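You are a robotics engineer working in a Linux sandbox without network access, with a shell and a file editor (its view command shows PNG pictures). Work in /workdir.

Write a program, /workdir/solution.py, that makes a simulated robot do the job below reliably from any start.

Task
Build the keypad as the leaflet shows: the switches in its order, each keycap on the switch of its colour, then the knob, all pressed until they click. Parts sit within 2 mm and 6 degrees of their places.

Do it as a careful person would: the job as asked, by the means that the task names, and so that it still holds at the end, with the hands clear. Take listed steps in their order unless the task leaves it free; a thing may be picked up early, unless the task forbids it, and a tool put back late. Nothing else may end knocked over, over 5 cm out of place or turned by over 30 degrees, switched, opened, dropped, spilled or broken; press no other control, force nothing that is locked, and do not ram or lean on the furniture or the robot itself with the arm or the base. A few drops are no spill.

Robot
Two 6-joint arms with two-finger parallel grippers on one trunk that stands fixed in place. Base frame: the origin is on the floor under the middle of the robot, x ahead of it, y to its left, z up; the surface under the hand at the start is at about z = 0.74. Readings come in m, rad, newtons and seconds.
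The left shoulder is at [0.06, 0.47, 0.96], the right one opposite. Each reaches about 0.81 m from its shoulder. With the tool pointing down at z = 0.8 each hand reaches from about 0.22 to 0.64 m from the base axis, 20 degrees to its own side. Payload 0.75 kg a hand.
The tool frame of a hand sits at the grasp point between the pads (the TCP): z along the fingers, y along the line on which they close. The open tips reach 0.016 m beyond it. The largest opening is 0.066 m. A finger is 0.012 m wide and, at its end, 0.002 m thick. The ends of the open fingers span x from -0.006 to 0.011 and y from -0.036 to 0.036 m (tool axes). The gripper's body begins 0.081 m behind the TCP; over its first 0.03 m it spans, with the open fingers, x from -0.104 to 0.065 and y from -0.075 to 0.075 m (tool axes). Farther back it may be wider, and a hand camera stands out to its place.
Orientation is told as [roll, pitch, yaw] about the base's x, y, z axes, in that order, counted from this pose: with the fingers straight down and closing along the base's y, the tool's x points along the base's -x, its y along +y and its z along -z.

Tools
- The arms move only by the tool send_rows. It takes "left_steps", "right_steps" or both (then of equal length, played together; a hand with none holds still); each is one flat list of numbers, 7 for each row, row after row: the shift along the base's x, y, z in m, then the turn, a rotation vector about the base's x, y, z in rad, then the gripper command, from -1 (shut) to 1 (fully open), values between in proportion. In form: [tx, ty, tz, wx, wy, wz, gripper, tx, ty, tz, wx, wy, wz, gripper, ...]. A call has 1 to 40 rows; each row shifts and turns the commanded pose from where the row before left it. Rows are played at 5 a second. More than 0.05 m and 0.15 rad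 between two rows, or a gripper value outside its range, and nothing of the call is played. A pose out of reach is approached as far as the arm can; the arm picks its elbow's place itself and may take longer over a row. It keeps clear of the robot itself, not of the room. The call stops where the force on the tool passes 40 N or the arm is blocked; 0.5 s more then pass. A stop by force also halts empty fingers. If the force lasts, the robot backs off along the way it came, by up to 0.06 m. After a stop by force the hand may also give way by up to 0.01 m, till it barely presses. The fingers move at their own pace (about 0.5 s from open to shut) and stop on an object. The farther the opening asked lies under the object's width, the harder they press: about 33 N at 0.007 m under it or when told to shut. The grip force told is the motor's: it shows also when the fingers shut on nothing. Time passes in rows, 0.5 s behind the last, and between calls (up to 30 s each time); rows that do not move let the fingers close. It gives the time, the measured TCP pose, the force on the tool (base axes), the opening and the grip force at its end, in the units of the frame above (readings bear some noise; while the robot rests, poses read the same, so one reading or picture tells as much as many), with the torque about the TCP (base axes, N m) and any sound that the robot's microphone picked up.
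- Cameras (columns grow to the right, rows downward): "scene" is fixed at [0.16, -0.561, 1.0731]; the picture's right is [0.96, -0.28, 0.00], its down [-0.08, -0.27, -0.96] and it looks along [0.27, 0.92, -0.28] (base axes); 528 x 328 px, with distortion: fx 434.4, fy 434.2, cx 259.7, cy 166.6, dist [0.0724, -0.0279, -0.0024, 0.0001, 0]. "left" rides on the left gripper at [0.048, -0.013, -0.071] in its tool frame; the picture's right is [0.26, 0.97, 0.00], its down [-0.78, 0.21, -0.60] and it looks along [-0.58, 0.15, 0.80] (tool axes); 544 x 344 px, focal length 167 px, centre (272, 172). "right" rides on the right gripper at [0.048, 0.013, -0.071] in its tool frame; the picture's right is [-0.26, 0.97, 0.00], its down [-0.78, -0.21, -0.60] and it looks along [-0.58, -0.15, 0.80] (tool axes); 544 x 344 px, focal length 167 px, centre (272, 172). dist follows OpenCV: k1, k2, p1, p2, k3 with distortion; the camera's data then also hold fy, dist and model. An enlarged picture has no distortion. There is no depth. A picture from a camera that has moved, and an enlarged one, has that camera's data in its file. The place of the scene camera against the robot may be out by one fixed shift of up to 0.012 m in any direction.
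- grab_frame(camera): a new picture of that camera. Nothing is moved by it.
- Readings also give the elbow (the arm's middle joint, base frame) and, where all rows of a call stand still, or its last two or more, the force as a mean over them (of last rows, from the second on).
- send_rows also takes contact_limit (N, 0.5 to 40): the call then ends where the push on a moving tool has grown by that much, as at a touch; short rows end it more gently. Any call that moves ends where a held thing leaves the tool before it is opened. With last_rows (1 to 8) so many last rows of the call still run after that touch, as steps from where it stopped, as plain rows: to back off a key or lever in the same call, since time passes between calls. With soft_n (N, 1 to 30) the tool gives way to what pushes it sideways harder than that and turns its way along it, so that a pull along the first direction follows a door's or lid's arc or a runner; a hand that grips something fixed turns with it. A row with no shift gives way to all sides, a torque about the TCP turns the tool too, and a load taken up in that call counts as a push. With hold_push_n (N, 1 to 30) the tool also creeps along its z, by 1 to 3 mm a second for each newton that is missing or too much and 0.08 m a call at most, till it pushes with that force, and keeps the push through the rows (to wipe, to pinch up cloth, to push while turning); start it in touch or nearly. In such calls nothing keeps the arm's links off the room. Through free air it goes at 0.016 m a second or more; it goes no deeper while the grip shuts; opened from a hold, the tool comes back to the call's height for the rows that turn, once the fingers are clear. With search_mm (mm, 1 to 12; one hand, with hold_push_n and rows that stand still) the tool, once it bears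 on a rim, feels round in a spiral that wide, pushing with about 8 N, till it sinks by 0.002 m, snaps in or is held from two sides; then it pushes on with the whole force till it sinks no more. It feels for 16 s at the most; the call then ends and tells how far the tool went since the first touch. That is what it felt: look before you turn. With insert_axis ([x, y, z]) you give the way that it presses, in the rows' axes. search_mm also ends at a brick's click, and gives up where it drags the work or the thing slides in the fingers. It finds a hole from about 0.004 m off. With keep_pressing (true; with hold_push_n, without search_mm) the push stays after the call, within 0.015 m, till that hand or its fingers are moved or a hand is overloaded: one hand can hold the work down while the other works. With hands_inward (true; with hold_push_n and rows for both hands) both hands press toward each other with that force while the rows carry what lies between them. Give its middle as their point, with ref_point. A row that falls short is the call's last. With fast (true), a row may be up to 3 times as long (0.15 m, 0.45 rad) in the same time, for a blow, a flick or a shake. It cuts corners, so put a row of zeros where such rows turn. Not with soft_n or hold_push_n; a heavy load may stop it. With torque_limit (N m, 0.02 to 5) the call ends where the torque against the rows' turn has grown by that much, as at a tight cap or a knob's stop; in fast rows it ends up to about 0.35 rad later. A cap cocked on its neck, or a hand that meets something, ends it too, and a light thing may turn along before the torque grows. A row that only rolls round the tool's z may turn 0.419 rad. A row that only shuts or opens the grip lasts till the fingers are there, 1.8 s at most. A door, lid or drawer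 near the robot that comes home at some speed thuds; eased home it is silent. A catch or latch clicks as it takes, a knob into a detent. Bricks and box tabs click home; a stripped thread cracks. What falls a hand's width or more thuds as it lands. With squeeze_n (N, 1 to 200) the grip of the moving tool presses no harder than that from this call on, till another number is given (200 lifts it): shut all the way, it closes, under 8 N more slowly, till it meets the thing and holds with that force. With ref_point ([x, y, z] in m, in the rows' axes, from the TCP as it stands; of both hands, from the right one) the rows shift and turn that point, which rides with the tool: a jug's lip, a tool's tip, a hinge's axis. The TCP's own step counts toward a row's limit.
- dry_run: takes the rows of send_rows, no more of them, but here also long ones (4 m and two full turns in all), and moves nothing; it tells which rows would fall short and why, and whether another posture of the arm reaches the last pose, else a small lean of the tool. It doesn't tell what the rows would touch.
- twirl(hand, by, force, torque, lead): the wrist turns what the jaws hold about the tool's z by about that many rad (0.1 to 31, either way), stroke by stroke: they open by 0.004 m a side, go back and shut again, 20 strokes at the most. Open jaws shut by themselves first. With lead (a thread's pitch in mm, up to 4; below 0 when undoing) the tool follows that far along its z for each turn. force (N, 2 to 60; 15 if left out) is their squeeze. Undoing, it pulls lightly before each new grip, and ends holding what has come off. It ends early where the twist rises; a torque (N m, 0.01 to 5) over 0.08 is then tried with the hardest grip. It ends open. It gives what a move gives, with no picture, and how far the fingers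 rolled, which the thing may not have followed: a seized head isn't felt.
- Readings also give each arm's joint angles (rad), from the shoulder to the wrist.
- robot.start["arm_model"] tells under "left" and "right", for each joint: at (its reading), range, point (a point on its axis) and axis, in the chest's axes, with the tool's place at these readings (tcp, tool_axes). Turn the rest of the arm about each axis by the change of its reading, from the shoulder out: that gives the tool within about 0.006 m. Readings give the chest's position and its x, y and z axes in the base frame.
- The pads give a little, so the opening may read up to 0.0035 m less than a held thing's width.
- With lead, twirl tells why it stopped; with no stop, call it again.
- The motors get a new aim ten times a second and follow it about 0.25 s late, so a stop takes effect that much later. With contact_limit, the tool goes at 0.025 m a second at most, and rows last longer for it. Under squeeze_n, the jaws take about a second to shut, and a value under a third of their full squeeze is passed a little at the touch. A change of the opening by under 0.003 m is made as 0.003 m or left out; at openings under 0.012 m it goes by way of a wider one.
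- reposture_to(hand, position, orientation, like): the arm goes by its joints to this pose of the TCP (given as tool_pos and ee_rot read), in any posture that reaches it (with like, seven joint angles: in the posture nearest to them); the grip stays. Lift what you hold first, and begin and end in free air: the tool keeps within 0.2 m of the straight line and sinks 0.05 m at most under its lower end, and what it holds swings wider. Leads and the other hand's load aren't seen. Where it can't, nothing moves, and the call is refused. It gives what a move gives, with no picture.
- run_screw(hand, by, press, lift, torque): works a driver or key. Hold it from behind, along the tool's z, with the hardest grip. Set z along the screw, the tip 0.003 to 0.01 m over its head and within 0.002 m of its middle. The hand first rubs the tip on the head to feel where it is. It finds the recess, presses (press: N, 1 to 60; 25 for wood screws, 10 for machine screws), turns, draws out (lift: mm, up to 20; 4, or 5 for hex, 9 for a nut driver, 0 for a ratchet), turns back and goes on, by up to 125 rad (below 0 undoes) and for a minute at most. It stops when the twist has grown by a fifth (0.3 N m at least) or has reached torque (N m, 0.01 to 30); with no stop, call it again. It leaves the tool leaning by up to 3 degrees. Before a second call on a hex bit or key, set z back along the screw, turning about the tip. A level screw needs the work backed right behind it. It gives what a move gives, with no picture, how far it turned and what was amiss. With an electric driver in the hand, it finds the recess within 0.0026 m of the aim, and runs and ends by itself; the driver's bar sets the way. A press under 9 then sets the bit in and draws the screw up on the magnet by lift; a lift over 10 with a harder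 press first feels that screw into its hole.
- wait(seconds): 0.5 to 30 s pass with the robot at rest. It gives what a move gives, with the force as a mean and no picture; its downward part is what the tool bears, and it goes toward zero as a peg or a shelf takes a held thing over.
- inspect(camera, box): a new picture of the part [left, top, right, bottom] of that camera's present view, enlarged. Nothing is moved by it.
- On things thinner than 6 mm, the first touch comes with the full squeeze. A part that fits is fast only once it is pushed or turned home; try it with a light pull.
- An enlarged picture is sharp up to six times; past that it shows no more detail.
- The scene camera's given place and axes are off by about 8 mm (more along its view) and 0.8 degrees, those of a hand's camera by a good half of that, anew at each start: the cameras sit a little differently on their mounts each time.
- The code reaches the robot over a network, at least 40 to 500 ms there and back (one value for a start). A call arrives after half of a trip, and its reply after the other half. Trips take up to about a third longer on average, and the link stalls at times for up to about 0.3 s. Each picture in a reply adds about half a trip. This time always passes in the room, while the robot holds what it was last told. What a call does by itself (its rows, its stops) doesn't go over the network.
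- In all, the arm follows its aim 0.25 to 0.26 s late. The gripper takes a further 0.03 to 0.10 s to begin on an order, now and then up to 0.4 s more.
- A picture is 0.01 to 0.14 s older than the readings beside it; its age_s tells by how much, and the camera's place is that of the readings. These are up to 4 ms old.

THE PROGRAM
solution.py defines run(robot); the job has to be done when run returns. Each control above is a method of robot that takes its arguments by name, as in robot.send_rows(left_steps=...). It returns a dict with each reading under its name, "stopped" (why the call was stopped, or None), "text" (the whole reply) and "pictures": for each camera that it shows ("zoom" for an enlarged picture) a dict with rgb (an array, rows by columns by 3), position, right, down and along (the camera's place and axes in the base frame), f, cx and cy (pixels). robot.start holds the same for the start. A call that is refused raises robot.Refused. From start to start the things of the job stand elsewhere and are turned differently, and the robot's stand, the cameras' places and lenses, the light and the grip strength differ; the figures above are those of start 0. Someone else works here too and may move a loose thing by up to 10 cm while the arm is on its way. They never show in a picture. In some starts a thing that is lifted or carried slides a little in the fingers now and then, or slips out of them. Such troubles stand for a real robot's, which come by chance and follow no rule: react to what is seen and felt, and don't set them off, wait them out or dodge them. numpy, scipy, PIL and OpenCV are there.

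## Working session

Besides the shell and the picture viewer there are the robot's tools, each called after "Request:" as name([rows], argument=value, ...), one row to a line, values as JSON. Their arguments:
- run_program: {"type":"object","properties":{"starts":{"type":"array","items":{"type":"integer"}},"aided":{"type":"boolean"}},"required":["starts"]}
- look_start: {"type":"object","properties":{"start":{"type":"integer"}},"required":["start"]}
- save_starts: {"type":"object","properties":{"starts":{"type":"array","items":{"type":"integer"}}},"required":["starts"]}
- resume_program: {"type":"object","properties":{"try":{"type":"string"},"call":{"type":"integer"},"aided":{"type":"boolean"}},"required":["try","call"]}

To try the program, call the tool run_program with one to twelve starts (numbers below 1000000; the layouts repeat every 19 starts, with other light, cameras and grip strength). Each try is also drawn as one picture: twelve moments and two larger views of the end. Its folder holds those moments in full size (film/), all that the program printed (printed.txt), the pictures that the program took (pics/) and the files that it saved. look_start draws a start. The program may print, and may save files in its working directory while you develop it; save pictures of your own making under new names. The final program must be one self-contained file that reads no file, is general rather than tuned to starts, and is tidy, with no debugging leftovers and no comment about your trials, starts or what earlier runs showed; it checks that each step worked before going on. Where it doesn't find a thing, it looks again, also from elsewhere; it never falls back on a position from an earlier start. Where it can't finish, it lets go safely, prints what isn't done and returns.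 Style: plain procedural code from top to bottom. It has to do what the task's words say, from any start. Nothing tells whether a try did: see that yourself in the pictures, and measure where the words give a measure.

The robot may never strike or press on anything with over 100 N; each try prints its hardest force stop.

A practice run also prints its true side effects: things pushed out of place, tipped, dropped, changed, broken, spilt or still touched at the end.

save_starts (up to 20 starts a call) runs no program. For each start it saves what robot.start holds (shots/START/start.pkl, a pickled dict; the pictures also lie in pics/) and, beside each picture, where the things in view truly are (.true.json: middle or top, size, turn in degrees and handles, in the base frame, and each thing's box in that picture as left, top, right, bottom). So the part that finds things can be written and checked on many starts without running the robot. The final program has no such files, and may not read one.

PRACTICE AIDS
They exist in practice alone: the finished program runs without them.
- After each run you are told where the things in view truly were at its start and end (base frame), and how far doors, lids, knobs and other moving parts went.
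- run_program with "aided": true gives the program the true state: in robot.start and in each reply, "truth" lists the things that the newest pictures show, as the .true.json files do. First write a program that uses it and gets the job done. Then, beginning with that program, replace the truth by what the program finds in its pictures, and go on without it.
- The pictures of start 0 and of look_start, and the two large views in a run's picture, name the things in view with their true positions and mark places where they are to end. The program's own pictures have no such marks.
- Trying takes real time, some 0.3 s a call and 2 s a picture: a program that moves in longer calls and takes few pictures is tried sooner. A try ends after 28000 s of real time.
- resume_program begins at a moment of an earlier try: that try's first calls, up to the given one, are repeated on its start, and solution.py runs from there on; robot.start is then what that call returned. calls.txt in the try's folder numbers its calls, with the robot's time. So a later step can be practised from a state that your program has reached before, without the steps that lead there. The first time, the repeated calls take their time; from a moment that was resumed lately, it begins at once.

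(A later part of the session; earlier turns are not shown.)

```bash
cd /workdir && cat build.py && python3 build.py final && wc solution.py && sed -n 1,420p solution.py
```

```text
import sys,glob,re
# usage: build.py [final | extra.py]   -> solution.py (and whole.py for offline import)
arg=sys.argv[1] if len(sys.argv)>1 else ''
s=''.join(open(f).read() for f in sorted(glob.glob('/workdir/src/*.py')))
dev=s.replace('from dev import *  #dev',"import sys; sys.path.insert(0,'/workdir')\nfrom dev import *")
open('/workdir/whole.py','w').write(dev)
if arg=='final': out=''.join(l for l in s.splitlines(True) if not l.rstrip().endswith('#dev'))
else: out=dev+(open(arg).read() if arg else '')
open('/workdir/solution.py','w').write(out.rstrip()+'\n')
 1415  8615 65460 solution.py
"""Builds the keypad: switches in the leaflet's order, keycaps by colour, then the knob.

Every thing is located by fitting an edge model to enlarged pictures of a hand camera. Poses are 4x4
matrices. A hand's pose is that of its fingertips: z up along the fingers, y along the closing line,
x away from the camera.
"""
import cv2
import numpy as np
from scipy.spatial import ConvexHull
from scipy.spatial.transform import Rotation

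MM = 0.001
UP = np.array([0.0, 0.0, 1.0])
TABLE = 0.74
PLATE = TABLE + 19 * MM


# ---------------------------------------------------------------- poses

def frame(rot=None, pos=(0, 0, 0)):
    pose = np.eye(4)
    if rot is not None:
        pose[:3, :3] = rot
    pose[:3, 3] = pos
    return pose


def turn(vector):
    return cv2.Rodrigues(np.asarray(vector, float))[0]


def spin(angle, pos=(0, 0, 0)):
    return frame(turn([0, 0, angle]), pos)


def shifted(pose, shift):
    return frame(pose[:3, :3], pose[:3, 3] + shift)


def inv(pose):
    return frame(pose[:3, :3].T, -pose[:3, :3].T @ pose[:3, 3])


def apply(pose, points):
    return np.asarray(points) @ pose[:3, :3].T + pose[:3, 3]


def gap(a, b):
    """Shift and turn from pose a to pose b, in the outer axes."""
    return np.r_[b[:3, 3] - a[:3, 3], Rotation.from_matrix(b[:3, :3] @ a[:3, :3].T).as_rotvec()]


def changed(pose, change):
    """A pose after a shift and a turn in the outer axes."""
    return frame(turn(change[3:]) @ pose[:3, :3], pose[:3, 3] + change[:3])


def offset(a, b):
    """Shift and turn from pose a to pose b, in the axes of a."""
    return gap(np.eye(4), inv(a) @ b)


def tilt_of(pose):
    """The turn about a level axis that takes the vertical to the pose's z."""
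    axis = np.cross(UP, pose[:3, 2])
    size = np.linalg.norm(axis)
    return axis * np.arctan2(size, pose[2, 2]) / max(size, 1e-9)


def yaw_of(pose):
    level = turn(-tilt_of(pose)) @ pose[:3, :3]
    return np.arctan2(level[1, 0], level[0, 0])


def unit(vector):
    return vector / np.linalg.norm(vector)


def wrapped(angle):
    return (angle + np.pi) % (2 * np.pi) - np.pi


# ---------------------------------------------------------------- shapes (sizes in mm)

def box(half_x, half_y, z, x=0.0, y=0.0):
    return np.array([[x + i * half_x, y + j * half_y, z] for i, j in ((1, 1), (-1, 1), (-1, -1), (1, -1))]) * MM


def square(half, z, x=0.0):
    return box(half, half, z, x)


def circle(radius, z, x=0.0, count=32):
    angles = np.arange(count) * 2 * np.pi / count
    return np.c_[x + radius * np.cos(angles), radius * np.sin(angles), np.full(count, z)] * MM


def solid(*rings):
    """The planes of the convex body around these points."""
    return np.unique(ConvexHull(np.vstack(rings)).equations.round(7), axis=0)


def loop(ring, dark=0):
    """Edges round a ring; dark says that the inside is the darker side."""
    return [(a, b, dark) for a, b in zip(ring, np.roll(ring, -1, axis=0))]


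def posts(lower, upper):
    return [(a, b, 0) for a, b in zip(lower, upper)]


def model(edges, solids, piece=2.5 * MM):
    """Cuts edges into short pieces; solids are the bodies that may hide them."""
    pieces, dark = [], []
    for a, b, shade in edges:
        count = round(np.linalg.norm(b - a) / piece)
        cuts = np.linspace(0.06, 0.94, count + 1) if count > 1 else [0.15, 0.85]
        pieces += [(a + (b - a) * s, a + (b - a) * t) for s, t in zip(cuts, cuts[1:])]
        dark += [shade] * (len(cuts) - 1)
    return {"pieces": np.array(pieces), "dark": np.array(dark), "solids": solids}


def switch_shape():
    """From the underside of the flange up: housing, dark well and cross-shaped stem."""
    foot, waist, top = square(7.83, 0), square(7.83, 1.79), square(6.26, 6.18)
    bars = [solid(box(x, y, 6.18), box(x, y, 10.11)) for x, y in ((2.03, 0.61), (0.61, 2.03))]
    quarter = np.array([[2.03, 0.61, 10.11], [0.61, 0.61, 10.11], [0.61, 2.03, 10.11]]) * MM
    cross = np.vstack([apply(spin(k * np.pi / 2), quarter) for k in range(4)])
    edges = loop(foot) + loop(waist) + loop(top) + posts(waist, top) + loop(square(3.62, 6.23), 1) + loop(cross)
    return model(edges, [solid(foot, waist, top)] + bars)


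def switch_base():
    foot, waist, top = square(5.9, -4.95), square(6.95, -3.6), square(6.95, 0)
    return model(loop(foot) + loop(waist) + loop(top) + posts(waist, top), [solid(foot, waist, top)])


def cap_shape():
    foot, waist, top = square(8.85, 0), square(8.75, 4.52), square(6.85, 11.35)
    edges = loop(foot) + loop(waist) + loop(top) + posts(foot, waist) + posts(waist, top)
    return model(edges, [solid(foot, waist, top)])


def knob_shape():
    foot, top = circle(10.96, 0), circle(10.96, 15.94)
    return model(loop(foot, 1) + loop(top), [solid(foot, top)])


def case_shape():
    """The plate's outline, the five sockets and the knob's shaft."""
    tip = circle(2.1, 13.5, SHAFT, 8)
    edges = loop(box(76, 25.85, 0, 0, -2)) + loop(tip)
    for x in SOCKETS:
        edges += loop(square(7.05, -0.4, x), 1)
    shaft = solid(circle(3, 0, SHAFT, 12), circle(3, 11.5, SHAFT, 12), circle(2.1, 13.5, SHAFT, 12))
    return model(edges, [shaft], 4 * MM)


def leaflet_shape():
    """The lower edge of the leaning leaflet and its view of the keypad from above."""
    edges = [(np.array([-0.05, 0, 0]), np.array([0.21, 0, 0]), 0)] + loop(box(92, 31.5, 0, 101, 44.7), 1)
    edges += loop(circle(13, 0, 169, 12) + [0, 47.1 * MM, 0], 1)
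    for point in PRINTED_KEYS:
        edges += loop(square(10.8, 0) + point)
    return joined([(model(edges, [], 10 * MM), BOARD)])


def finger_shape(width):
    """The outline of both fingertips as the hand's camera sees them, and the room they take."""
    edges, solids = [], []
    for s in (-1, 1):
        y = width / 2 / MM - 0.1
        near, far, outer = np.array([[-5.1, s * y, 0], [5.1, s * y, 0], [-4.85, s * (y + 1.88), 0]]) * MM
        edges += [(near, far, s), (far, far + 16 * MM * np.array([0.34, 0.09 * s, 1]), s),
                  (outer + 16 * MM * np.array([-0.2, 0.43 * s, 1]), outer, s)]
        solids.append(solid(box(5.6, 1.4, -0.5, 0, s * (y + 1)), box(23, 10, 60, 4, s * (y + 14))))
    return model(edges, []), solids


def joined(placed):
    """One model of several (shape, pose) pairs."""
    return {"pieces": np.vstack([apply(pose, shape["pieces"]) for shape, pose in placed]),
            "dark": np.concatenate([shape["dark"] for shape, _ in placed]),
            "solids": [planes @ inv(pose) for shape, pose in placed for planes in shape["solids"]]}


PITCH = 19.05
SOCKETS, SHAFT = -54.9 + PITCH * np.arange(5), 56
BOARD = frame(turn([np.radians(63.2), 0, 0]))
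PRINTED_KEYS = np.array([[34.6 + 23.05 * k, 47.1, 0] for k in range(5)]) * MM
SHAPES = {"switch": switch_shape(), "cap": cap_shape(), "knob": knob_shape(),
          "case": case_shape(), "leaflet": leaflet_shape()}
UNDERSIDES = {"switch": switch_base(), "cap": model(loop(square(3.7, 0), 1), []),
              "knob": model(loop(circle(3.5, 0, 0, 8), 1), [])}
TIPPED = {"switch": np.radians([52, 76, 90, 110, 137, 180]), "cap": np.radians([90, 105.5, 180]),
          "knob": np.radians([90, 180])}
WIDTH = {"switch": 15.6 * MM, "cap": 18 * MM, "knob": 22 * MM}
WIDEST_AT = {"switch": 1 * MM, "cap": 3 * MM, "knob": 8 * MM}
TOP = {"switch": 10 * MM, "cap": 11.5 * MM, "knob": 16 * MM}
RESTS_AT = {"switch": TABLE + 4.95 * MM, "cap": TABLE, "knob": TABLE, "case": PLATE}
SEAT = {"switch": 0.0, "cap": 7 * MM, "knob": 1.8 * MM}
PROUD = 1.3 * MM


def seat_of(kind, place):
    """Where a part belongs, in the case's axes."""
    return frame(None, [(SHAFT if kind == "knob" else SOCKETS[place]) * MM, 0, SEAT[kind]])


def lying(kind, tilt):
    """The pose of a part that has tipped over by an angle, in the axes of an upright one at its place."""
    pose = frame(turn([0, tilt, 0])) @ frame(None, -WIDEST_AT[kind] * UP)
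    lowest = min(apply(pose, shape[kind]["pieces"])[..., 2].min() for shape in (SHAPES, UNDERSIDES))
    return shifted(pose, (TABLE - RESTS_AT[kind] - lowest) * UP)


def loose_shape(kind, tilt):
    """A part as it rests on the table; its underside counts only where it has tipped over."""
    return joined([(shape[kind], lying(kind, tilt)) for shape in (SHAPES, UNDERSIDES)]) if tilt else SHAPES[kind]


def keypad_shape(seated):
    """The case with the parts that are on it, given as (kind, pose) pairs."""
    return joined([(SHAPES["case"], np.eye(4))] + [(SHAPES[kind], pose) for kind, pose in seated])


# ---------------------------------------------------------------- fitting a shape to pictures

def camera_pose(pic):
    u, _, vt = np.linalg.svd(np.array([pic["right"], pic["down"], pic["along"]]).T)
    return frame(u @ vt, pic["position"])


def project(pic, points):
    """Pixels of points given in the camera's axes."""
    return points[..., :2] / np.maximum(points[..., 2:], 1e-4) * pic["f"] + [pic["cx"] - 0.5, pic["cy"] - 0.5]


def sample(pic, image, points):
    """The values of an image of the picture's size at points given in the camera's axes."""
    u, v = project(pic, points).round().astype(int).clip(0, np.array(image.shape[1::-1]) - 1).T
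    return image[v, u]


def hidden(points, solids, eye):
    result = np.zeros(len(points), bool)
    for planes in solids:
        depth = points @ planes[:, :3].T + planes[:, 3] + 0.03 * MM
        rate = (eye - points) @ planes[:, :3].T
        crossing = -depth / np.where(np.abs(rate) < 1e-12, 1e-12, rate)
        result |= np.where(rate < 0, crossing, 0).max(axis=1) < np.where(rate >= 0, crossing, 1).min(axis=1).clip(max=1)
    return result


def visible(pic, shape, pose):
    """The pieces that show in a picture, and the pixels of their ends."""
    ends = apply(pose, shape["pieces"])
    pixels = project(pic, ends)
    rows, columns = pic["rgb"].shape[:2]
    inside = ((pixels > 3) & (pixels < [columns - 4, rows - 4])).all(axis=(1, 2)) & (ends[..., 2] > 0.01).all(axis=1)
    index = np.flatnonzero(inside & (np.linalg.norm(pixels[:, 1] - pixels[:, 0], axis=1) > 1))
    covered = hidden(shape["pieces"][index].reshape(-1, 3), shape["solids"], inv(pose)[:3, 3])
    covered |= hidden(ends[index].reshape(-1, 3), pic["in front"], np.zeros(3))
    index = index[~covered.reshape(-1, 2).any(axis=1)]
    return index, pixels[index]


def normals(pixels):
    along = pixels[:, 1] - pixels[:, 0]
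    return along[:, ::-1] * [1, -1] / np.linalg.norm(along, axis=1, keepdims=True)


def contrast(change, dark):
    """How strong a change of colour is; none where it runs against the expected shade."""
    return np.linalg.norm(change, axis=-1) * (change.sum(axis=-1) * dark <= 0)


def find_edges(pic, pixels, dark, reach):
    """For each piece the best edge within reach pixels across it: normal, pixel and strength."""
    normal = normals(pixels)
    steps = np.arange(-reach - 1.5, reach + 1.6, 0.5)
    line = pixels[:, :1] + np.linspace(0, 1, 9)[:, None] * (pixels[:, 1:] - pixels[:, :1])
    grid = (line[:, :, None] + steps[:, None] * normal[:, None, None]).astype(np.float32).reshape(-1, len(steps), 2)
    strip = cv2.remap(pic["smooth"], grid, None, cv2.INTER_LINEAR, borderMode=cv2.BORDER_REPLICATE)
    strip = strip.reshape(len(pixels), 9, len(steps), 3).mean(axis=1)
    slope = contrast(strip[:, 2:] - strip[:, :-2], dark[:, None])
    middle = slope[:, 1:-1]
    score = middle * (middle >= slope[:, :-2]) * (middle > slope[:, 2:]) / (1 + (2 * steps[2:-2] / reach) ** 2)
    best = score.argmax(axis=1)
    a, b, c = (slope[np.arange(len(pixels)), best + k] for k in range(3))
    shift = steps[best + 2] + np.clip(0.25 * (a - c) / np.minimum(a - 2 * b + c, -1e-6), -0.5, 0.5)
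    return normal, pixels.mean(axis=1) + normal * shift[:, None], b * (score.max(axis=1) > 0)


def fit(pics, shape, pose, sigma, reaches=(8, 6, 4, 3, 2, 2)):
    """Refines a pose in the camera's axes. Also gives the share of the pieces that lie on an edge."""
    prior, stiffness = pose, 1 / np.asarray(sigma) ** 2
    for reach in reaches:
        marks = []
        for pic in pics:
            index, pixels = visible(pic, shape, pose)
            if len(index):
                edges = find_edges(pic, pixels, shape["dark"][index], reach)
                marks.append((pic, shape["pieces"][index].mean(axis=1), *edges))
        if sum(len(mark[1]) for mark in marks) < 12:
            return prior, 0.0
        for _ in range(4):
            slopes, misses, trusts = [], [], []
            for pic, points, normal, found, strength in marks:
                seen = apply(pose, points)
                across = np.c_[normal, -(normal * seen[:, :2]).sum(axis=1) / seen[:, 2]]
                slope = across * (pic["f"] / seen[:, 2:]) @ pose[:3, :3]
                slopes.append(np.c_[slope, np.cross(points, slope)])
                misses.append(((found - project(pic, seen)) * normal).sum(axis=1))
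                trusts.append(strength ** 2 / (strength ** 2 + 9))
            slope, miss, trust = np.vstack(slopes), np.concatenate(misses), np.concatenate(trusts)
            weight = trust / (1 + (miss / (0.3 * reach)) ** 2)
            step = np.linalg.solve(slope.T @ (slope * weight[:, None]) + np.diag(stiffness),
                                   slope.T @ (weight * miss) + stiffness * offset(pose, prior))
            pose = pose @ frame(turn(step[3:]), step[:3])
    return pose, float(np.mean(trust * (np.abs(miss) < 1)))


def slide(pic, shape, pose, reach):
    """Slides a shape across the picture, by up to reach pixels, to where its edges match best."""
    index, pixels = visible(pic, shape, pose)
    if len(index) < 12:
        return pose
    image = cv2.GaussianBlur(pic["smooth"], (0, 0), 1.2)
    image = cv2.copyMakeBorder(image, reach, reach, reach, reach, cv2.BORDER_REPLICATE)
    by_u, by_v = cv2.Sobel(image, -1, 1, 0) / 8, cv2.Sobel(image, -1, 0, 1) / 8
    middles, score = pixels.mean(axis=1).round().astype(int), 0
    for (u, v), normal, dark in zip(middles, normals(pixels).tolist(), shape["dark"][index]):
        window = np.s_[v:v + 2 * reach + 1, u:u + 2 * reach + 1]
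        strength = contrast(by_u[window] * normal[0] + by_v[window] * normal[1], dark)
        score = score + strength / (strength + 5)
    v, u = np.unravel_index(score.argmax(), score.shape)
    depth = apply(pose, shape["pieces"][index].mean(axis=(0, 1)))[2]
    return shifted(pose, np.array([u - reach, v - reach, 0]) * depth / pic["f"])


# ---------------------------------------------------------------- the arms

JOINTS = [0, 1, 3, 4, 5, 6]
STIFFNESS = np.array([43, 265, 227, 10.4, 37, 10.4])
TIPS = frame(np.diag([-1.0, 1, -1]), [3 * MM, 0, 16 * MM])


def read_tips(reply, name):
    rot = Rotation.from_euler("xyz", reply[name + "_ee_rot"]).as_matrix()
    return frame(rot @ TIPS[:3, :3], reply[name + "_tool_pos"]) @ TIPS


def new_arm(robot, name):
    start = robot.start
    links = start["arm_model"][name]
    chest = frame(np.array(start["chest axes"]).T, start["chest position"])
    u, _, vt = np.linalg.svd(np.array(links["tool_axes"]).T)
    pic = robot.grab_frame(camera=name)["pictures"][name]
    read = read_tips(start, name)
    mount = inv(read) @ camera_pose(pic)
    arm = {"robot": robot, "name": name, "lens": {key: pic[key] for key in ("f", "cx", "cy")},
           "size": np.array(pic["rgb"].shape[1::-1]), "told mount": mount, "mount": mount, "calibrated": False,
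           "zero": np.array(links["at"])[JOINTS], "range": np.array(links["range"])[JOINTS],
           "points": apply(chest, np.array(links["point"])[JOINTS]),
           "axes": [unit(chest[:3, :3] @ axis) for axis in np.array(links["axis"])[JOINTS]],
           "hand": chest @ frame(u @ vt, links["tcp"]) @ TIPS,
           "aim": read, "side": np.zeros(6), "tilt": np.eye(3), "lift": 0.0, "held": None, "clicks": 0,
           "opening": start[name + "_grip_width"]}
    arm["joints"] = arm["zero"]
    take_readings(arm, start)
    return arm


def forward(arm, joints):
    """The hand's pose at these joint angles, and how it moves with each."""
    pose, points, axes = np.eye(4), [], []
    for axis, point, angle in zip(arm["axes"], arm["points"], joints - arm["zero"]):
        points.append(apply(pose, point))
        axes.append(pose[:3, :3] @ axis)
        rot = turn(axis * angle)
        pose = pose @ frame(rot, point - rot @ point)
    pose = pose @ arm["hand"]
    return pose, np.vstack([np.cross(axes, pose[:3, 3] - np.array(points)).T, np.transpose(axes)])


def solve(arm, pose, joints):
    """Joint angles for a pose, searched from the given ones, and whether they reach it."""
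    for _ in range(20):
        reached, slopes = forward(arm, joints)
        miss = gap(reached, pose)
        if np.abs(miss).max() < 1e-5:
            return joints, True
        step = np.linalg.solve(slopes.T @ slopes + 1e-6 * np.eye(6), slopes.T @ miss)
        joints = joints + step / max(1, np.abs(step).max() / 0.4)
    return joints, False


def outward(arm, pose):
    return unit((pose[:3, 3] - arm["points"][0]) * [1, 1, 0])


def radius(arm, pose):
    return np.linalg.norm((pose[:3, 3] - arm["points"][0])[:2])


def corrected(arm, read):
    """The readings are tilted and too high or low by what the camera last showed; this takes it out."""
    return frame(arm["tilt"] @ read[:3, :3], read[:3, 3] + arm["lift"] * UP)


def as_read(arm, pose):
    return frame(arm["tilt"].T @ pose[:3, :3], pose[:3, 3] - arm["lift"] * UP)


def hand(arm):
    return corrected(arm, arm["read"])


def take_readings(arm, reply):
```

```bash
cd /workdir && sed -n 420,920p solution.py
```

```text
def take_readings(arm, reply):
    name = arm["name"]
    arm["read"] = read_tips(reply, name)
    arm["joints"] = solve(arm, arm["read"], np.array(reply[name + "_joint angles"])[JOINTS])[0]
    arm["width"] = reply[name + "_grip_width"]
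    arm["force"] = np.array(reply.get(name + "_mean force", reply[name + "_wrist_force"]))


def send(arm, aims):
    """Commands the hand through these poses. Tells whether it got through unhindered."""
    lag = arm["aim"][:3, 3] - arm["read"][:3, 3]
    grip = np.clip(arm["opening"] / 0.033 - 1, -1, 1)
    for first in range(0, len(aims), 40):
        batch = aims[first:first + 40]
        steps = [float(value) for a, b in zip([arm["aim"]] + batch, batch)
                 for value in (*gap(a @ inv(TIPS), b @ inv(TIPS)), grip)]
        try:
            reply = arm["robot"].send_rows(**{arm["name"] + "_steps": steps})
        except arm["robot"].Refused:
            return False
        take_readings(arm, reply)
        sounds = " ".join(text for text in reply["text"].splitlines() if text.startswith("heard"))
        arm["clicks"] += sounds.count("snap") + sounds.count("click") - sounds.count("pop")
        if reply["stopped"] or "out of reach" in reply["text"]:
            arm["aim"] = arm["read"] if reply["stopped"] else shifted(arm["read"], lag)
            return False
        arm["aim"] = batch[-1]
    return True


def clicked(arm):
    """Whether the part in work was heard to click home, and not to pop out again."""
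    return arm["clicks"] > 0


def set_opening(arm, opening):
    arm["opening"] = opening
    return send(arm, [arm["aim"]] * 2)


def play(arm, pose):
    """How far each joint trails its command while it moves; the shoulder's grows with its load."""
    return np.array([4.5, 24 * radius(arm, pose), 5.5, 1.5, 2.5, 3]) * 0.001


def sweep(arm, poses):
    """Leads the hand through close-set poses, with each joint's command ahead by its play."""
    joints, side = arm["joints"], arm["side"]
    bias = gap(forward(arm, joints + side * play(arm, arm["read"]))[0], arm["aim"])
    aims = []
    for pose in poses:
        ahead, reached = solve(arm, as_read(arm, pose), joints)
        if reached:
            side = np.clip(side + (ahead - joints) / 0.002, -1, 1)
            joints = ahead
        aim = forward(arm, joints + side * play(arm, pose))[0]
        aims += line(aims[-1] if aims else arm["aim"], changed(aim, bias), 0.045, 0.14)
    arm["side"] = side
    return send(arm, aims + aims[-1:])


def line(a, b, step=0.025, angle=0.11):
    """Evenly set poses from just after a to b."""
    change = gap(a, b)
    count = int(max(np.linalg.norm(change[:3]) / step, np.linalg.norm(change[3:]) / angle)) + 1
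    return [changed(a, change * share) for share in np.arange(1, count + 1) / count]


def creep(arm, shift):
    """A small shift of the command; the hand follows it closely while no joint turns back."""
    aims = line(arm["aim"], shifted(arm["aim"], shift), 0.004)
    return send(arm, aims + aims[-1:])


def upward(pose, height):
    """Poses straight up, close-set at first, where the joints turn back."""
    near = shifted(pose, min(height, 0.004) * UP)
    return line(pose, near, 0.002) + line(near, shifted(pose, height * UP), 0.012) if height > 0 else []


def rise(arm, height):
    return sweep(arm, upward(hand(arm), height))


def choose_slant(arm, goal, towards=UP):
    """Sets the way down to a goal: a little outward and sideways, so that no joint stops or turns back on it."""
    out = outward(arm, goal)
    across = np.cross(UP, out)
    arm["slant"] = 0.25 * out + np.copysign(0.25, across @ towards) * across - UP


def above(arm, goal, height):
    return shifted(goal, -height * arm["slant"])


def run_in(arm, goal, height):
    """Comes down the slant to a height over the goal, in the goal's attitude."""
    a, b = above(arm, goal, height + 0.012), above(arm, goal, height)
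    return sweep(arm, line(hand(arm), a) + line(a, b, 0.005))


def creep_to(arm, goal, heights):
    return all(creep(arm, above(arm, goal, height)[:3, 3] - hand(arm)[:3, 3]) for height in heights)


def lower(arm, distance):
    """Creeps on down, by a distance at the most, till something holds the hand back or clicks."""
    start = arm["read"][2, 3]
    for asked in np.arange(0.0025, distance + 0.0025, 0.0025):
        moved = creep(arm, arm["slant"] * [0.001, 0.001, 0.0025])
        if not moved or clicked(arm) or asked - (start - arm["read"][2, 3]) > 0.002:
            break


def press(arm, limit, floor):
    """Pushes straight down ever harder, till it clicks or force or height is at its limit, and eases off."""
    start, slopes = arm["aim"], forward(arm, arm["joints"])[1]
    per_newton = slopes @ (slopes[:3].T @ -UP / STIFFNESS)
    aims, force = [], 0
    while not clicked(arm) and arm["force"][2] < limit and force < limit + 15 and hand(arm)[2, 3] > floor:
        force += np.clip(limit + 1 - arm["force"][2], 2, 4)
        aims.append(changed(start, per_newton * force))
        if not send(arm, aims[-1:] * 2):
            return
    send(arm, aims[-2::-2] + [start])


# ---------------------------------------------------------------- looking with a hand's camera

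def eye(arm):
    return hand(arm) @ arm["mount"]


def look(arm, point, zoom):
    """An enlarged picture round a point, with the bodies that stand in front: the fingers and what they hold."""
    half = arm["size"] / 2 / zoom
    centre = np.clip(project(arm["lens"], apply(inv(eye(arm)), point)), half + 0.01, arm["size"] - half - 0.01)
    reply = arm["robot"].inspect(camera=arm["name"], box=np.r_[centre - half, centre + half].tolist())
    pic = dict(reply["pictures"]["zoom"])
    arm["read"] = camera_pose(pic) @ inv(arm["told mount"])
    pic["smooth"] = cv2.GaussianBlur(pic["rgb"].astype(np.float32), (0, 0), 0.7)
    bodies = finger_shape(arm["width"])[1]
    if arm["held"]:
        bodies += [planes @ inv(arm["held"]["in hand"]) for planes in SHAPES[arm["held"]["kind"]]["solids"]]
    pic["in front"] = [planes @ arm["mount"] for planes in bodies]
    return pic


def calibrate(arm):
    """Finds how the camera really sits on the hand from where it sees the fingertips."""
    pic = look(arm, hand(arm)[:3, 3], 3)
    pic["in front"] = []
    shape = finger_shape(arm["width"])[0]
    starts = [slide(pic, shape, shifted(inv(arm["told mount"]), depth * MM * UP), 90) for depth in range(-18, 19, 6)]
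    fits = [fit([pic], shape, start, [0.01] * 3 + [0.006] * 3, (20, 14, 10, 8, 6, 4, 3, 2, 2)) for start in starts]
    pose, quality = max(fits, key=lambda found: found[1])
    if quality > 0.85:
        arm["mount"], arm["calibrated"] = inv(pose), True
    return arm["calibrated"]


def stand(arm, kind, seen):
    """Takes a pose in the camera's axes as that of a thing upright on the table, and corrects the readings by it."""
    arm["tilt"] = turn(-tilt_of(eye(arm) @ seen)) @ arm["tilt"]
    arm["lift"] = np.clip(arm["lift"] + RESTS_AT[kind] - (eye(arm) @ seen)[2, 3], -0.012, 0.012)
    return spin(yaw_of(eye(arm) @ seen), (eye(arm) @ seen)[:3, 3])


def best_fit(arm, pics, guesses, reach, sigma, nearness=0):
    """Fits each (shape, pose) guess from up to reach away. Gives the best: its index, its pose as seen, its quality."""
    fits = []
    for shape, pose in guesses:
        seen = inv(eye(arm)) @ pose
        pixels = int(reach * pics[0]["f"] / np.linalg.norm(seen[:3, 3]))
        fits.append(fit(pics, shape, slide(pics[0], shape, seen, pixels) if pixels else seen, sigma))
    index = int(np.argmax([quality - nearness * np.linalg.norm(seen[:3, 3]) for seen, quality in fits]))
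    return index, *fits[index]


def fit_part(arm, pic, shape, pose, reach, sigma):
    """Fits from several depths, for a fit can catch on inner edges; of two that match alike, the nearer is right."""
    ray = unit(pose[:3, 3] - eye(arm)[:3, 3])
    guesses = [(shape, shifted(pose, step * MM * ray)) for step in (0, -2.5, 2.5, 5)]
    return best_fit(arm, [pic], guesses, reach, sigma, 0.01 / MM)[1:]


def sight_part(arm, part, reach):
    """Renews the pose of a loose part, and tells whether it is still there."""
    pic = look(arm, apply(part["pose"], 0.004 * UP), 6)
    shape = loose_shape(part["kind"], part["tilt"])
    seen, quality = fit_part(arm, pic, shape, part["pose"], reach, [0.004] * 3 + [0.01, 0.01, 0.1])
    if quality > 0.45:
        part["pose"] = stand(arm, part["kind"], seen)
    return quality > 0.45


def sight_keypad(arm, world, seat, reach, extra=()):
    """Renews the pose of the case with all that sits on it, from a wide picture and a close one of the given seat."""
    centre = apply(world["case"], seat[:3, 3])
    pics = [look(arm, (centre + world["case"][:3, 3]) / 2, 1.7), look(arm, centre, 4)]
    sigma = [0.004] * 3 + [0.01, 0.01, 0.03] if reach else [0.001] * 3 + [0.002] * 3
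    shape = keypad_shape(world["seated"] + list(extra))
    yaws = (0, -0.035, 0.035) if reach > 0.005 else (0,)
    guesses = [(shape, world["case"] @ seat @ spin(yaw) @ inv(seat)) for yaw in yaws]
    _, seen, quality = best_fit(arm, pics, guesses, reach, sigma)
    one_key_off = [(shape, eye(arm) @ seen @ frame(None, [step * MM, 0, 0])) for step in (-PITCH, PITCH)]
    if quality < 0.4 or (reach > 0.005 and best_fit(arm, pics, one_key_off, reach, sigma)[2] > quality + 0.06):
        return False
    world["case"] = stand(arm, "case", seen)
    return True


def sight_seated(arm, world, kind, seat):
    """How far a part is from its seat, as shift and turn; None where it is not seen there."""
    pose = world["case"] @ seat
    pic = look(arm, apply(pose, 0.006 * UP), 6)
    guesses = [(SHAPES[kind], shifted(pose, height * UP)) for height in (0, 2 * MM)]
    _, seen, quality = best_fit(arm, [pic], guesses, 0.003, [0.003] * 3 + [0.03] * 3)
    return offset(pose, eye(arm) @ seen) if quality > 0.4 else None


def holding(arm):
    return arm["held"] is not None and arm["width"] > 0.55 * WIDTH[arm["held"]["kind"]]


def sight_held(arm):
    """Checks that the part is still between the fingers and measures how it sits there."""
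    if not holding(arm):
        return False
    part, sigma = arm["held"], [0.003] * 3 + [0.01, 0.05, 0.01]
    pic = look(arm, apply(hand(arm) @ part["in hand"], 0.004 * UP), 6)
    pic["in front"] = pic["in front"][:2]
    seen, quality = fit_part(arm, pic, SHAPES[part["kind"]], hand(arm) @ part["in hand"], 0.004, sigma)
    if quality > 0.4:
        part["in hand"] = arm["mount"] @ seen
    return quality > 0.4


# ---------------------------------------------------------------- finding things by their colours

CELL = 2 * MM
GRID = np.stack(np.mgrid[0.1:0.9:CELL, -0.6:0.6:CELL], axis=-1)
WOOD = (0.17, 0.34)
HUES = {"wood": (0, 0), "floor": (0.2, 0.06), "dark floor": (0.33, 0.45), "neutral": (-0.13, -0.25),
        "green": (-0.7, 0.15), "red": (0.65, -0.15), "blue": (-0.55, -0.7), "yellow": (0.02, 0.65)}
VIVID = ("green", "red", "blue", "yellow")


def blur(image, cells):
    return cv2.GaussianBlur(image.astype(np.float32), (0, 0), cells)


def grown(mask, cells):
    disc = cv2.getStructuringElement(cv2.MORPH_ELLIPSE, (2 * cells + 1, 2 * cells + 1))
    return cv2.dilate(mask.astype(np.uint8), disc) > 0


def cell_of(point):
    return tuple(np.clip((point[:2] - GRID[0, 0]) / CELL, 0, np.array(GRID.shape[:2]) - 1).round().astype(int))


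def colour_masks(pic):
    """Sorts the pixels by colour. Hues are log ratios of red, green and blue, counted from the table's wood."""
    logs = np.log(pic["smooth"] + 8)
    hue, light = logs[..., :2] - logs[..., 1:], logs.mean(axis=2)
    wood = np.linalg.norm(hue - WOOD, axis=2) < 0.1
    hue -= np.median(hue[wood], axis=0) if wood.mean() > 0.03 else WOOD
    light -= np.median(light[wood] if wood.mean() > 0.03 else light)
    nearest = np.argmin([np.linalg.norm(hue - centre, axis=2) for centre in HUES.values()], axis=0)
    masks = {name: nearest == index for index, name in enumerate(HUES)}
    masks["wood"] &= light > -1
    light -= blur(light * masks["wood"], 20) / blur(masks["wood"] + 0.01, 20)
    masks["white"] = masks["neutral"] & (light > 0.12)
    masks["black"] = masks["neutral"] & (light < -0.55)
    masks["grey"] = masks["neutral"] & ~masks["white"] & ~masks["black"]
    masks["vivid"] = np.any([masks[name] for name in VIVID], axis=0)
    masks["keypad"] = masks["grey"] | masks["white"] | masks["vivid"]
    masks["shown"] = np.ones_like(wood)
    return masks


def top_view(pic, camera, masks, height):
    """The masks laid on a level plane."""
    points = apply(inv(camera), np.dstack([GRID, np.full(GRID.shape[:2], height)]))
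    pixels = project(pic, points).clip(-9, 9999).astype(np.float32)
    return {name: cv2.remap(mask.astype(np.uint8), pixels, None, cv2.INTER_NEAREST) > 0 for name, mask in masks.items()}


def find_spots(view):
    """Patches of a part's size that lie on the wood, as (colour, place) pairs."""
    spots = []
    for hue in VIVID + ("neutral",):
        patches = view[hue] & ~grown(view["blue"], 2) if hue == "neutral" else view[hue]
        patches = grown(~grown(~patches, 1), 1)
        count, labels, stats, _ = cv2.connectedComponentsWithStats(grown(patches, 1).astype(np.uint8))
        for label in np.flatnonzero(stats[:, 2:4].max(axis=1) < 30):
            patch = (labels == label) & patches
            ring = grown(patch, 5) & ~grown(patch, 2)
            colour = hue if hue in VIVID else max(("white", "black"), key=lambda name: view[name][patch].sum())
            if ((8 if hue in VIVID else 20) < patch.sum() < 330 and view["shown"][grown(patch, 2)].all()
                    and view["wood"][ring].mean() > 0.5 and view[colour][patch].mean() > 0.15):
                spots.append((colour, np.append(GRID[patch].mean(axis=0), TABLE)))
    return spots


def find_pattern(view, groups, yaws):
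    """The pose at which groups of marks (mm) lie best on their colours, after the product of the shares that do."""
    maps = {colour: blur(view[colour], 1.5) for colour, _ in groups}
    best = (0, np.eye(4))
    for yaw in yaws:
        score = 1
        for colour, marks in groups:
            kernel = np.zeros((101, 101), np.float32)
            cells = (np.array(marks) @ turn([0, 0, yaw])[:2, :2].T * MM / CELL).round().astype(int) + 50
            kernel[tuple(cells.T)] = 1 / len(marks)
            score = score * cv2.filter2D(maps[colour], -1, kernel, borderType=cv2.BORDER_CONSTANT)
        if score.max() > best[0]:
            best = (float(score.max()), spin(yaw, [*GRID.reshape(-1, 2)[score.argmax()], TABLE]))
    return best


def find_case(pic, camera, masks):
    """Finds the case as a bar on the wood; which end is which stays open."""
    along = range(-70, 71, 14)
    groups = [("keypad", [(x, y) for x in along for y in (-19, -13, 13, 19)]),
              ("wood", [(x, y) for x in along for y in (36, 42)]),
              ("wood", [(x, y) for x in along for y in (-36, -42)]),
              ("wood", [(x, y) for x in (-94, -87, 87, 94) for y in (-16, 0, 16)])]
    score, pose = find_pattern(top_view(pic, camera, masks, TABLE + 0.012), groups, np.radians(range(0, 180, 4)))
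    return score, shifted(pose, (PLATE - TABLE) * UP)


def find_leaflet(pic, camera, masks):
    """Finds the leaflet by the row of keys in its view from above."""
    middle = apply(BOARD, PRINTED_KEYS[2])
    groups = [("vivid", [(23 * k + x, 0) for k in range(-2, 3) for x in (-5, 5)]),
              ("black", [(83, 0), (93, 0)]),
              ("grey", [(x, 20) for x in range(-46, 93, 23)] + [(-66, 0), (66, 0)]),
              ("grey", [(x, -21) for x in range(-46, 93, 23)])]
    score, pose = find_pattern(top_view(pic, camera, masks, TABLE + middle[2]), groups, np.radians(range(-180, 1, 4)))
    return score, pose @ frame(None, middle * [-1, -1, 0])


# ---------------------------------------------------------------- reach, room and routes

TRAVEL = TABLE + 0.065
BODY = np.array([[90, 0, 128, 40], [-52, 15, 97, 24], [-52, -15, 97, 24], [0, 60, 112, 36], [0, -60, 112, 36],
                 [0, 0, 125, 50], [0, 0, 190, 56]]) * MM
LEANS = (0, 0.13, -0.13, 0.26, -0.26, 0.39, -0.39, 0.52, -0.52, 0.65, 0.78, 0.87)
SEAT_LEANS = LEANS[:5]
WIDEST, SPARE = 66 * MM, 12 * MM
GRIP_HEIGHT = {"switch": -0.2 * MM, "cap": 1 * MM, "knob": 5 * MM}


def hand_balls(opening):
    """The hand as balls (middle and radius); those of its body include a margin."""
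    fingers = [[x, side * (opening / 2 / MM + 2 + 0.43 * z), z, 0] for z in (0, 6, 12, 20, 30, 45, 70)
               for side in (-1, 1) for x in (-5 - 0.2 * z, 0, 5 + 0.34 * z)]
    return np.vstack([BODY, np.array(fingers) * MM])


def box_distance(points, low, high):
    beyond = np.maximum(np.array(low) - points, points - np.array(high))
    return np.linalg.norm(beyond.clip(min=0), axis=1) + beyond.max(axis=1).clip(max=0)


def case_distance(case, points):
    return box_distance(apply(inv(case), points), (-0.076, -0.028, -1), (0.076, 0.024, 0))


def clearance(world, pose, balls):
    """The least distance from the hand to table, trunk, leaflet, case and all parts but the one at its tips."""
    points = apply(pose, balls[:, :3])
    distances = [np.where(balls[:, 3] > 0, points[:, 2] - TABLE, 1),
                 box_distance(points, (-1, -0.6, 0), (0.164, 0.6, 0.87))]
    if world["leaflet"] is not None:
        to_board = box_distance(apply(inv(world["leaflet"] @ BOARD), points), (-0.24, -0.1, -0.2), (0.24, 0.3, 0.025))
        distances.append(np.where(points[:, 2] > TABLE + 0.04, to_board, 1))
    if world["case"] is not None:
        distances += [case_distance(world["case"], points),
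                      box_distance(apply(inv(world["case"]), points), (-0.064, -0.01, -1), (0.06, 0.01, 0.019))]
    for _, place in world["spots"]:
        if np.linalg.norm((place - pose[:3, 3])[:2]) > 0.016:
            beside = np.linalg.norm((points - place)[:, :2], axis=1) - 0.012
            distances.append(np.maximum(beside, points[:, 2] - TABLE - 0.016))
    return (np.min(distances, axis=0) - balls[:, 3]).min()


def stretch(arm, pose):
    """The distance from shoulder to wrist."""
    return np.linalg.norm(apply(as_read(arm, pose) @ inv(arm["hand"]), arm["points"][4]) - arm["points"][1])


def posture(arm, pose):
    """Joint angles for a pose, with the elbow up and the wrist well bent; None where there are none."""
    if stretch(arm, pose) > 0.594:
        return None
    joints = arm["zero"].copy()
    joints[0] += np.cross(outward(arm, arm["hand"]), outward(arm, pose)) @ arm["axes"][0]
    joints[5] += wrapped(yaw_of(pose) - yaw_of(forward(arm, joints)[0])) * arm["axes"][5][2]
    joints, reached = solve(arm, as_read(arm, pose), joints)
    joints = wrapped(joints)
    inside = ((joints > arm["range"][:, 0] + 0.015) & (joints < arm["range"][:, 1] - 0.015)).all()
    return joints if reached and inside and joints[4] > 0.3 else None


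def effort(world, arm, pose, balls):
    """How awkward a pose is; infinite where it is out of reach or something is in the way."""
    room = clearance(world, pose, balls) if stretch(arm, pose) < 0.59 else -np.inf
    joints = posture(arm, pose) if room > -0.006 else None
    if joints is None or abs(joints[5]) > 2.9:
        return np.inf
    overhang = np.linalg.norm((apply(pose, BODY[0, :3]) - world["case"][:3, 3])[:2])
    failures = sum(np.linalg.norm(gap(pose, other) * [4, 4, 4, 1, 1, 1]) < 0.11 for other in world["failed"])
    strain = (15 * max(0, stretch(arm, pose) - 0.568) + 6 * max(0, joints[1] + 0.08 - arm["range"][1, 1])
              + 0.2 * max(0, 0.7 - joints[4]) + 0.02 * abs(joints[5] - arm["joints"][5]))
    crowding = 50 * max(0, 0.008 - room) + 3 * max(0, overhang - 0.3)
    return np.linalg.norm(tilt_of(pose)) + strain + crowding + 0.4 * failures


def raised(arm, pose, height):
    """A pose lifted to a height, or as near to it as the arm reaches."""
    while pose[2, 3] < height - 0.001 and stretch(arm, shifted(pose, 0.01 * UP)) < max(0.585, stretch(arm, pose)):
        pose = shifted(pose, min(0.01, height - pose[2, 3]) * UP)
    return pose


def route(arm, goal, height):
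    """Poses up to a height, across by the joints' shortest way, and down to the goal; None if out of reach."""
    start = hand(arm)
    first, last = raised(arm, start, height), raised(arm, goal, height)
    a, b = solve(arm, as_read(arm, first), arm["joints"])[0], posture(arm, last)
    if b is None:
        return None
    count = int((np.abs(b - a) / [0.06, 0.07, 0.11, 0.11, 0.11, 0.12]).max()) + 1
    across = []
    for share in np.arange(1, count + 1) / count:
        pose = corrected(arm, forward(arm, a + (b - a) * share)[0])
        level = first[2, 3] + (last[2, 3] - first[2, 3]) * share
        across.append(raised(arm, shifted(pose, min(0, level - pose[2, 3]) * UP), level))
    return upward(start, first[2, 3] - start[2, 3]), across, line(last, goal)


def travel(world, arm, goal, lowest=TRAVEL):
    """Goes to a pose by the lowest route that is clear."""
    balls = hand_balls(arm["opening"] or arm["width"])
    for height in lowest + np.array([0, 0.03, 0.06, 0.1, 0.15, 0.24]):
        legs = route(arm, goal, height)
        if legs and min(clearance(world, pose, balls) for pose in legs[1]) > 0:
            return sweep(arm, sum(legs, []))
    return False


def grip_on(kind, lean):
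    """The hand's pose in a part's axes. It leans about its closing line, a positive lean lowering the camera."""
    corner = 5.1 * MM * abs(np.sin(lean))
    height = max(GRIP_HEIGHT[kind] + min(corner, MM), TABLE - RESTS_AT[kind] + MM + corner)
    return frame(turn([0, -lean, 0]), [4 * MM * np.sin(lean), 0, height])


def easiest(world, arm, pose, turns, grip, balls):
    """Of a part's pose turned by equal steps, the one that is best held with this grip, after its effort."""
    poses = [pose @ spin(2 * np.pi * step / turns) for step in range(turns)]
    return min(((effort(world, arm, pose @ grip, balls), pose) for pose in poses), key=lambda option: option[0])


def span(kind, grip):
    """The width of a part along the closing line."""
    return WIDTH[kind] * (1 if kind == "knob" else np.abs(grip[:2, 1]).sum())


def plan_pick(world, arm, part, lean, askew):
    """The best grip with this lean, after its effort. With askew, closing fingers may have to turn the part square."""
    options = []
    for twist in np.radians(range(0, 360, 15 if askew or part["kind"] == "knob" else 90)):
        grip = spin(twist) @ grip_on(part["kind"], lean)
        width = span(part["kind"], grip)
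        cost = effort(world, arm, part["pose"] @ grip, hand_balls(width + SPARE))
        options.append((cost + width / WIDTH[part["kind"]] - 1, grip))
    return min(options, key=lambda option: option[0])


def plan_roll(world, arm, part):
    """The best grip on a part that has tipped over: by the sides that stand upright, leaning towards its top."""
    kind, options = part["kind"], []
    middle = apply(lying(kind, part["tilt"]), WIDEST_AT[kind] * UP)
    for twist in (0, np.pi):
        for lean in LEANS:
            grip = spin(twist, middle) @ frame(turn([0, -lean, 0])) @ frame(None, -2 * MM * UP)
            cost = effort(world, arm, part["pose"] @ grip, hand_balls(WIDTH[kind] + SPARE))
            options.append((cost + 2.5 * abs(wrapped(lean + part["tilt"] * np.cos(twist))), grip))
    return min(options, key=lambda option: option[0])


def plan_seat(world, arm, kind, place, grip):
    """The fingers close across the row, for there is no room between the keys."""
    cost, pose = easiest(world, arm, world["case"] @ seat_of(kind, place), 12 if kind == "knob" else 2, grip, BODY)
    return cost, inv(world["case"]) @ pose


def plan_grip(world, arm, part, seats):
```

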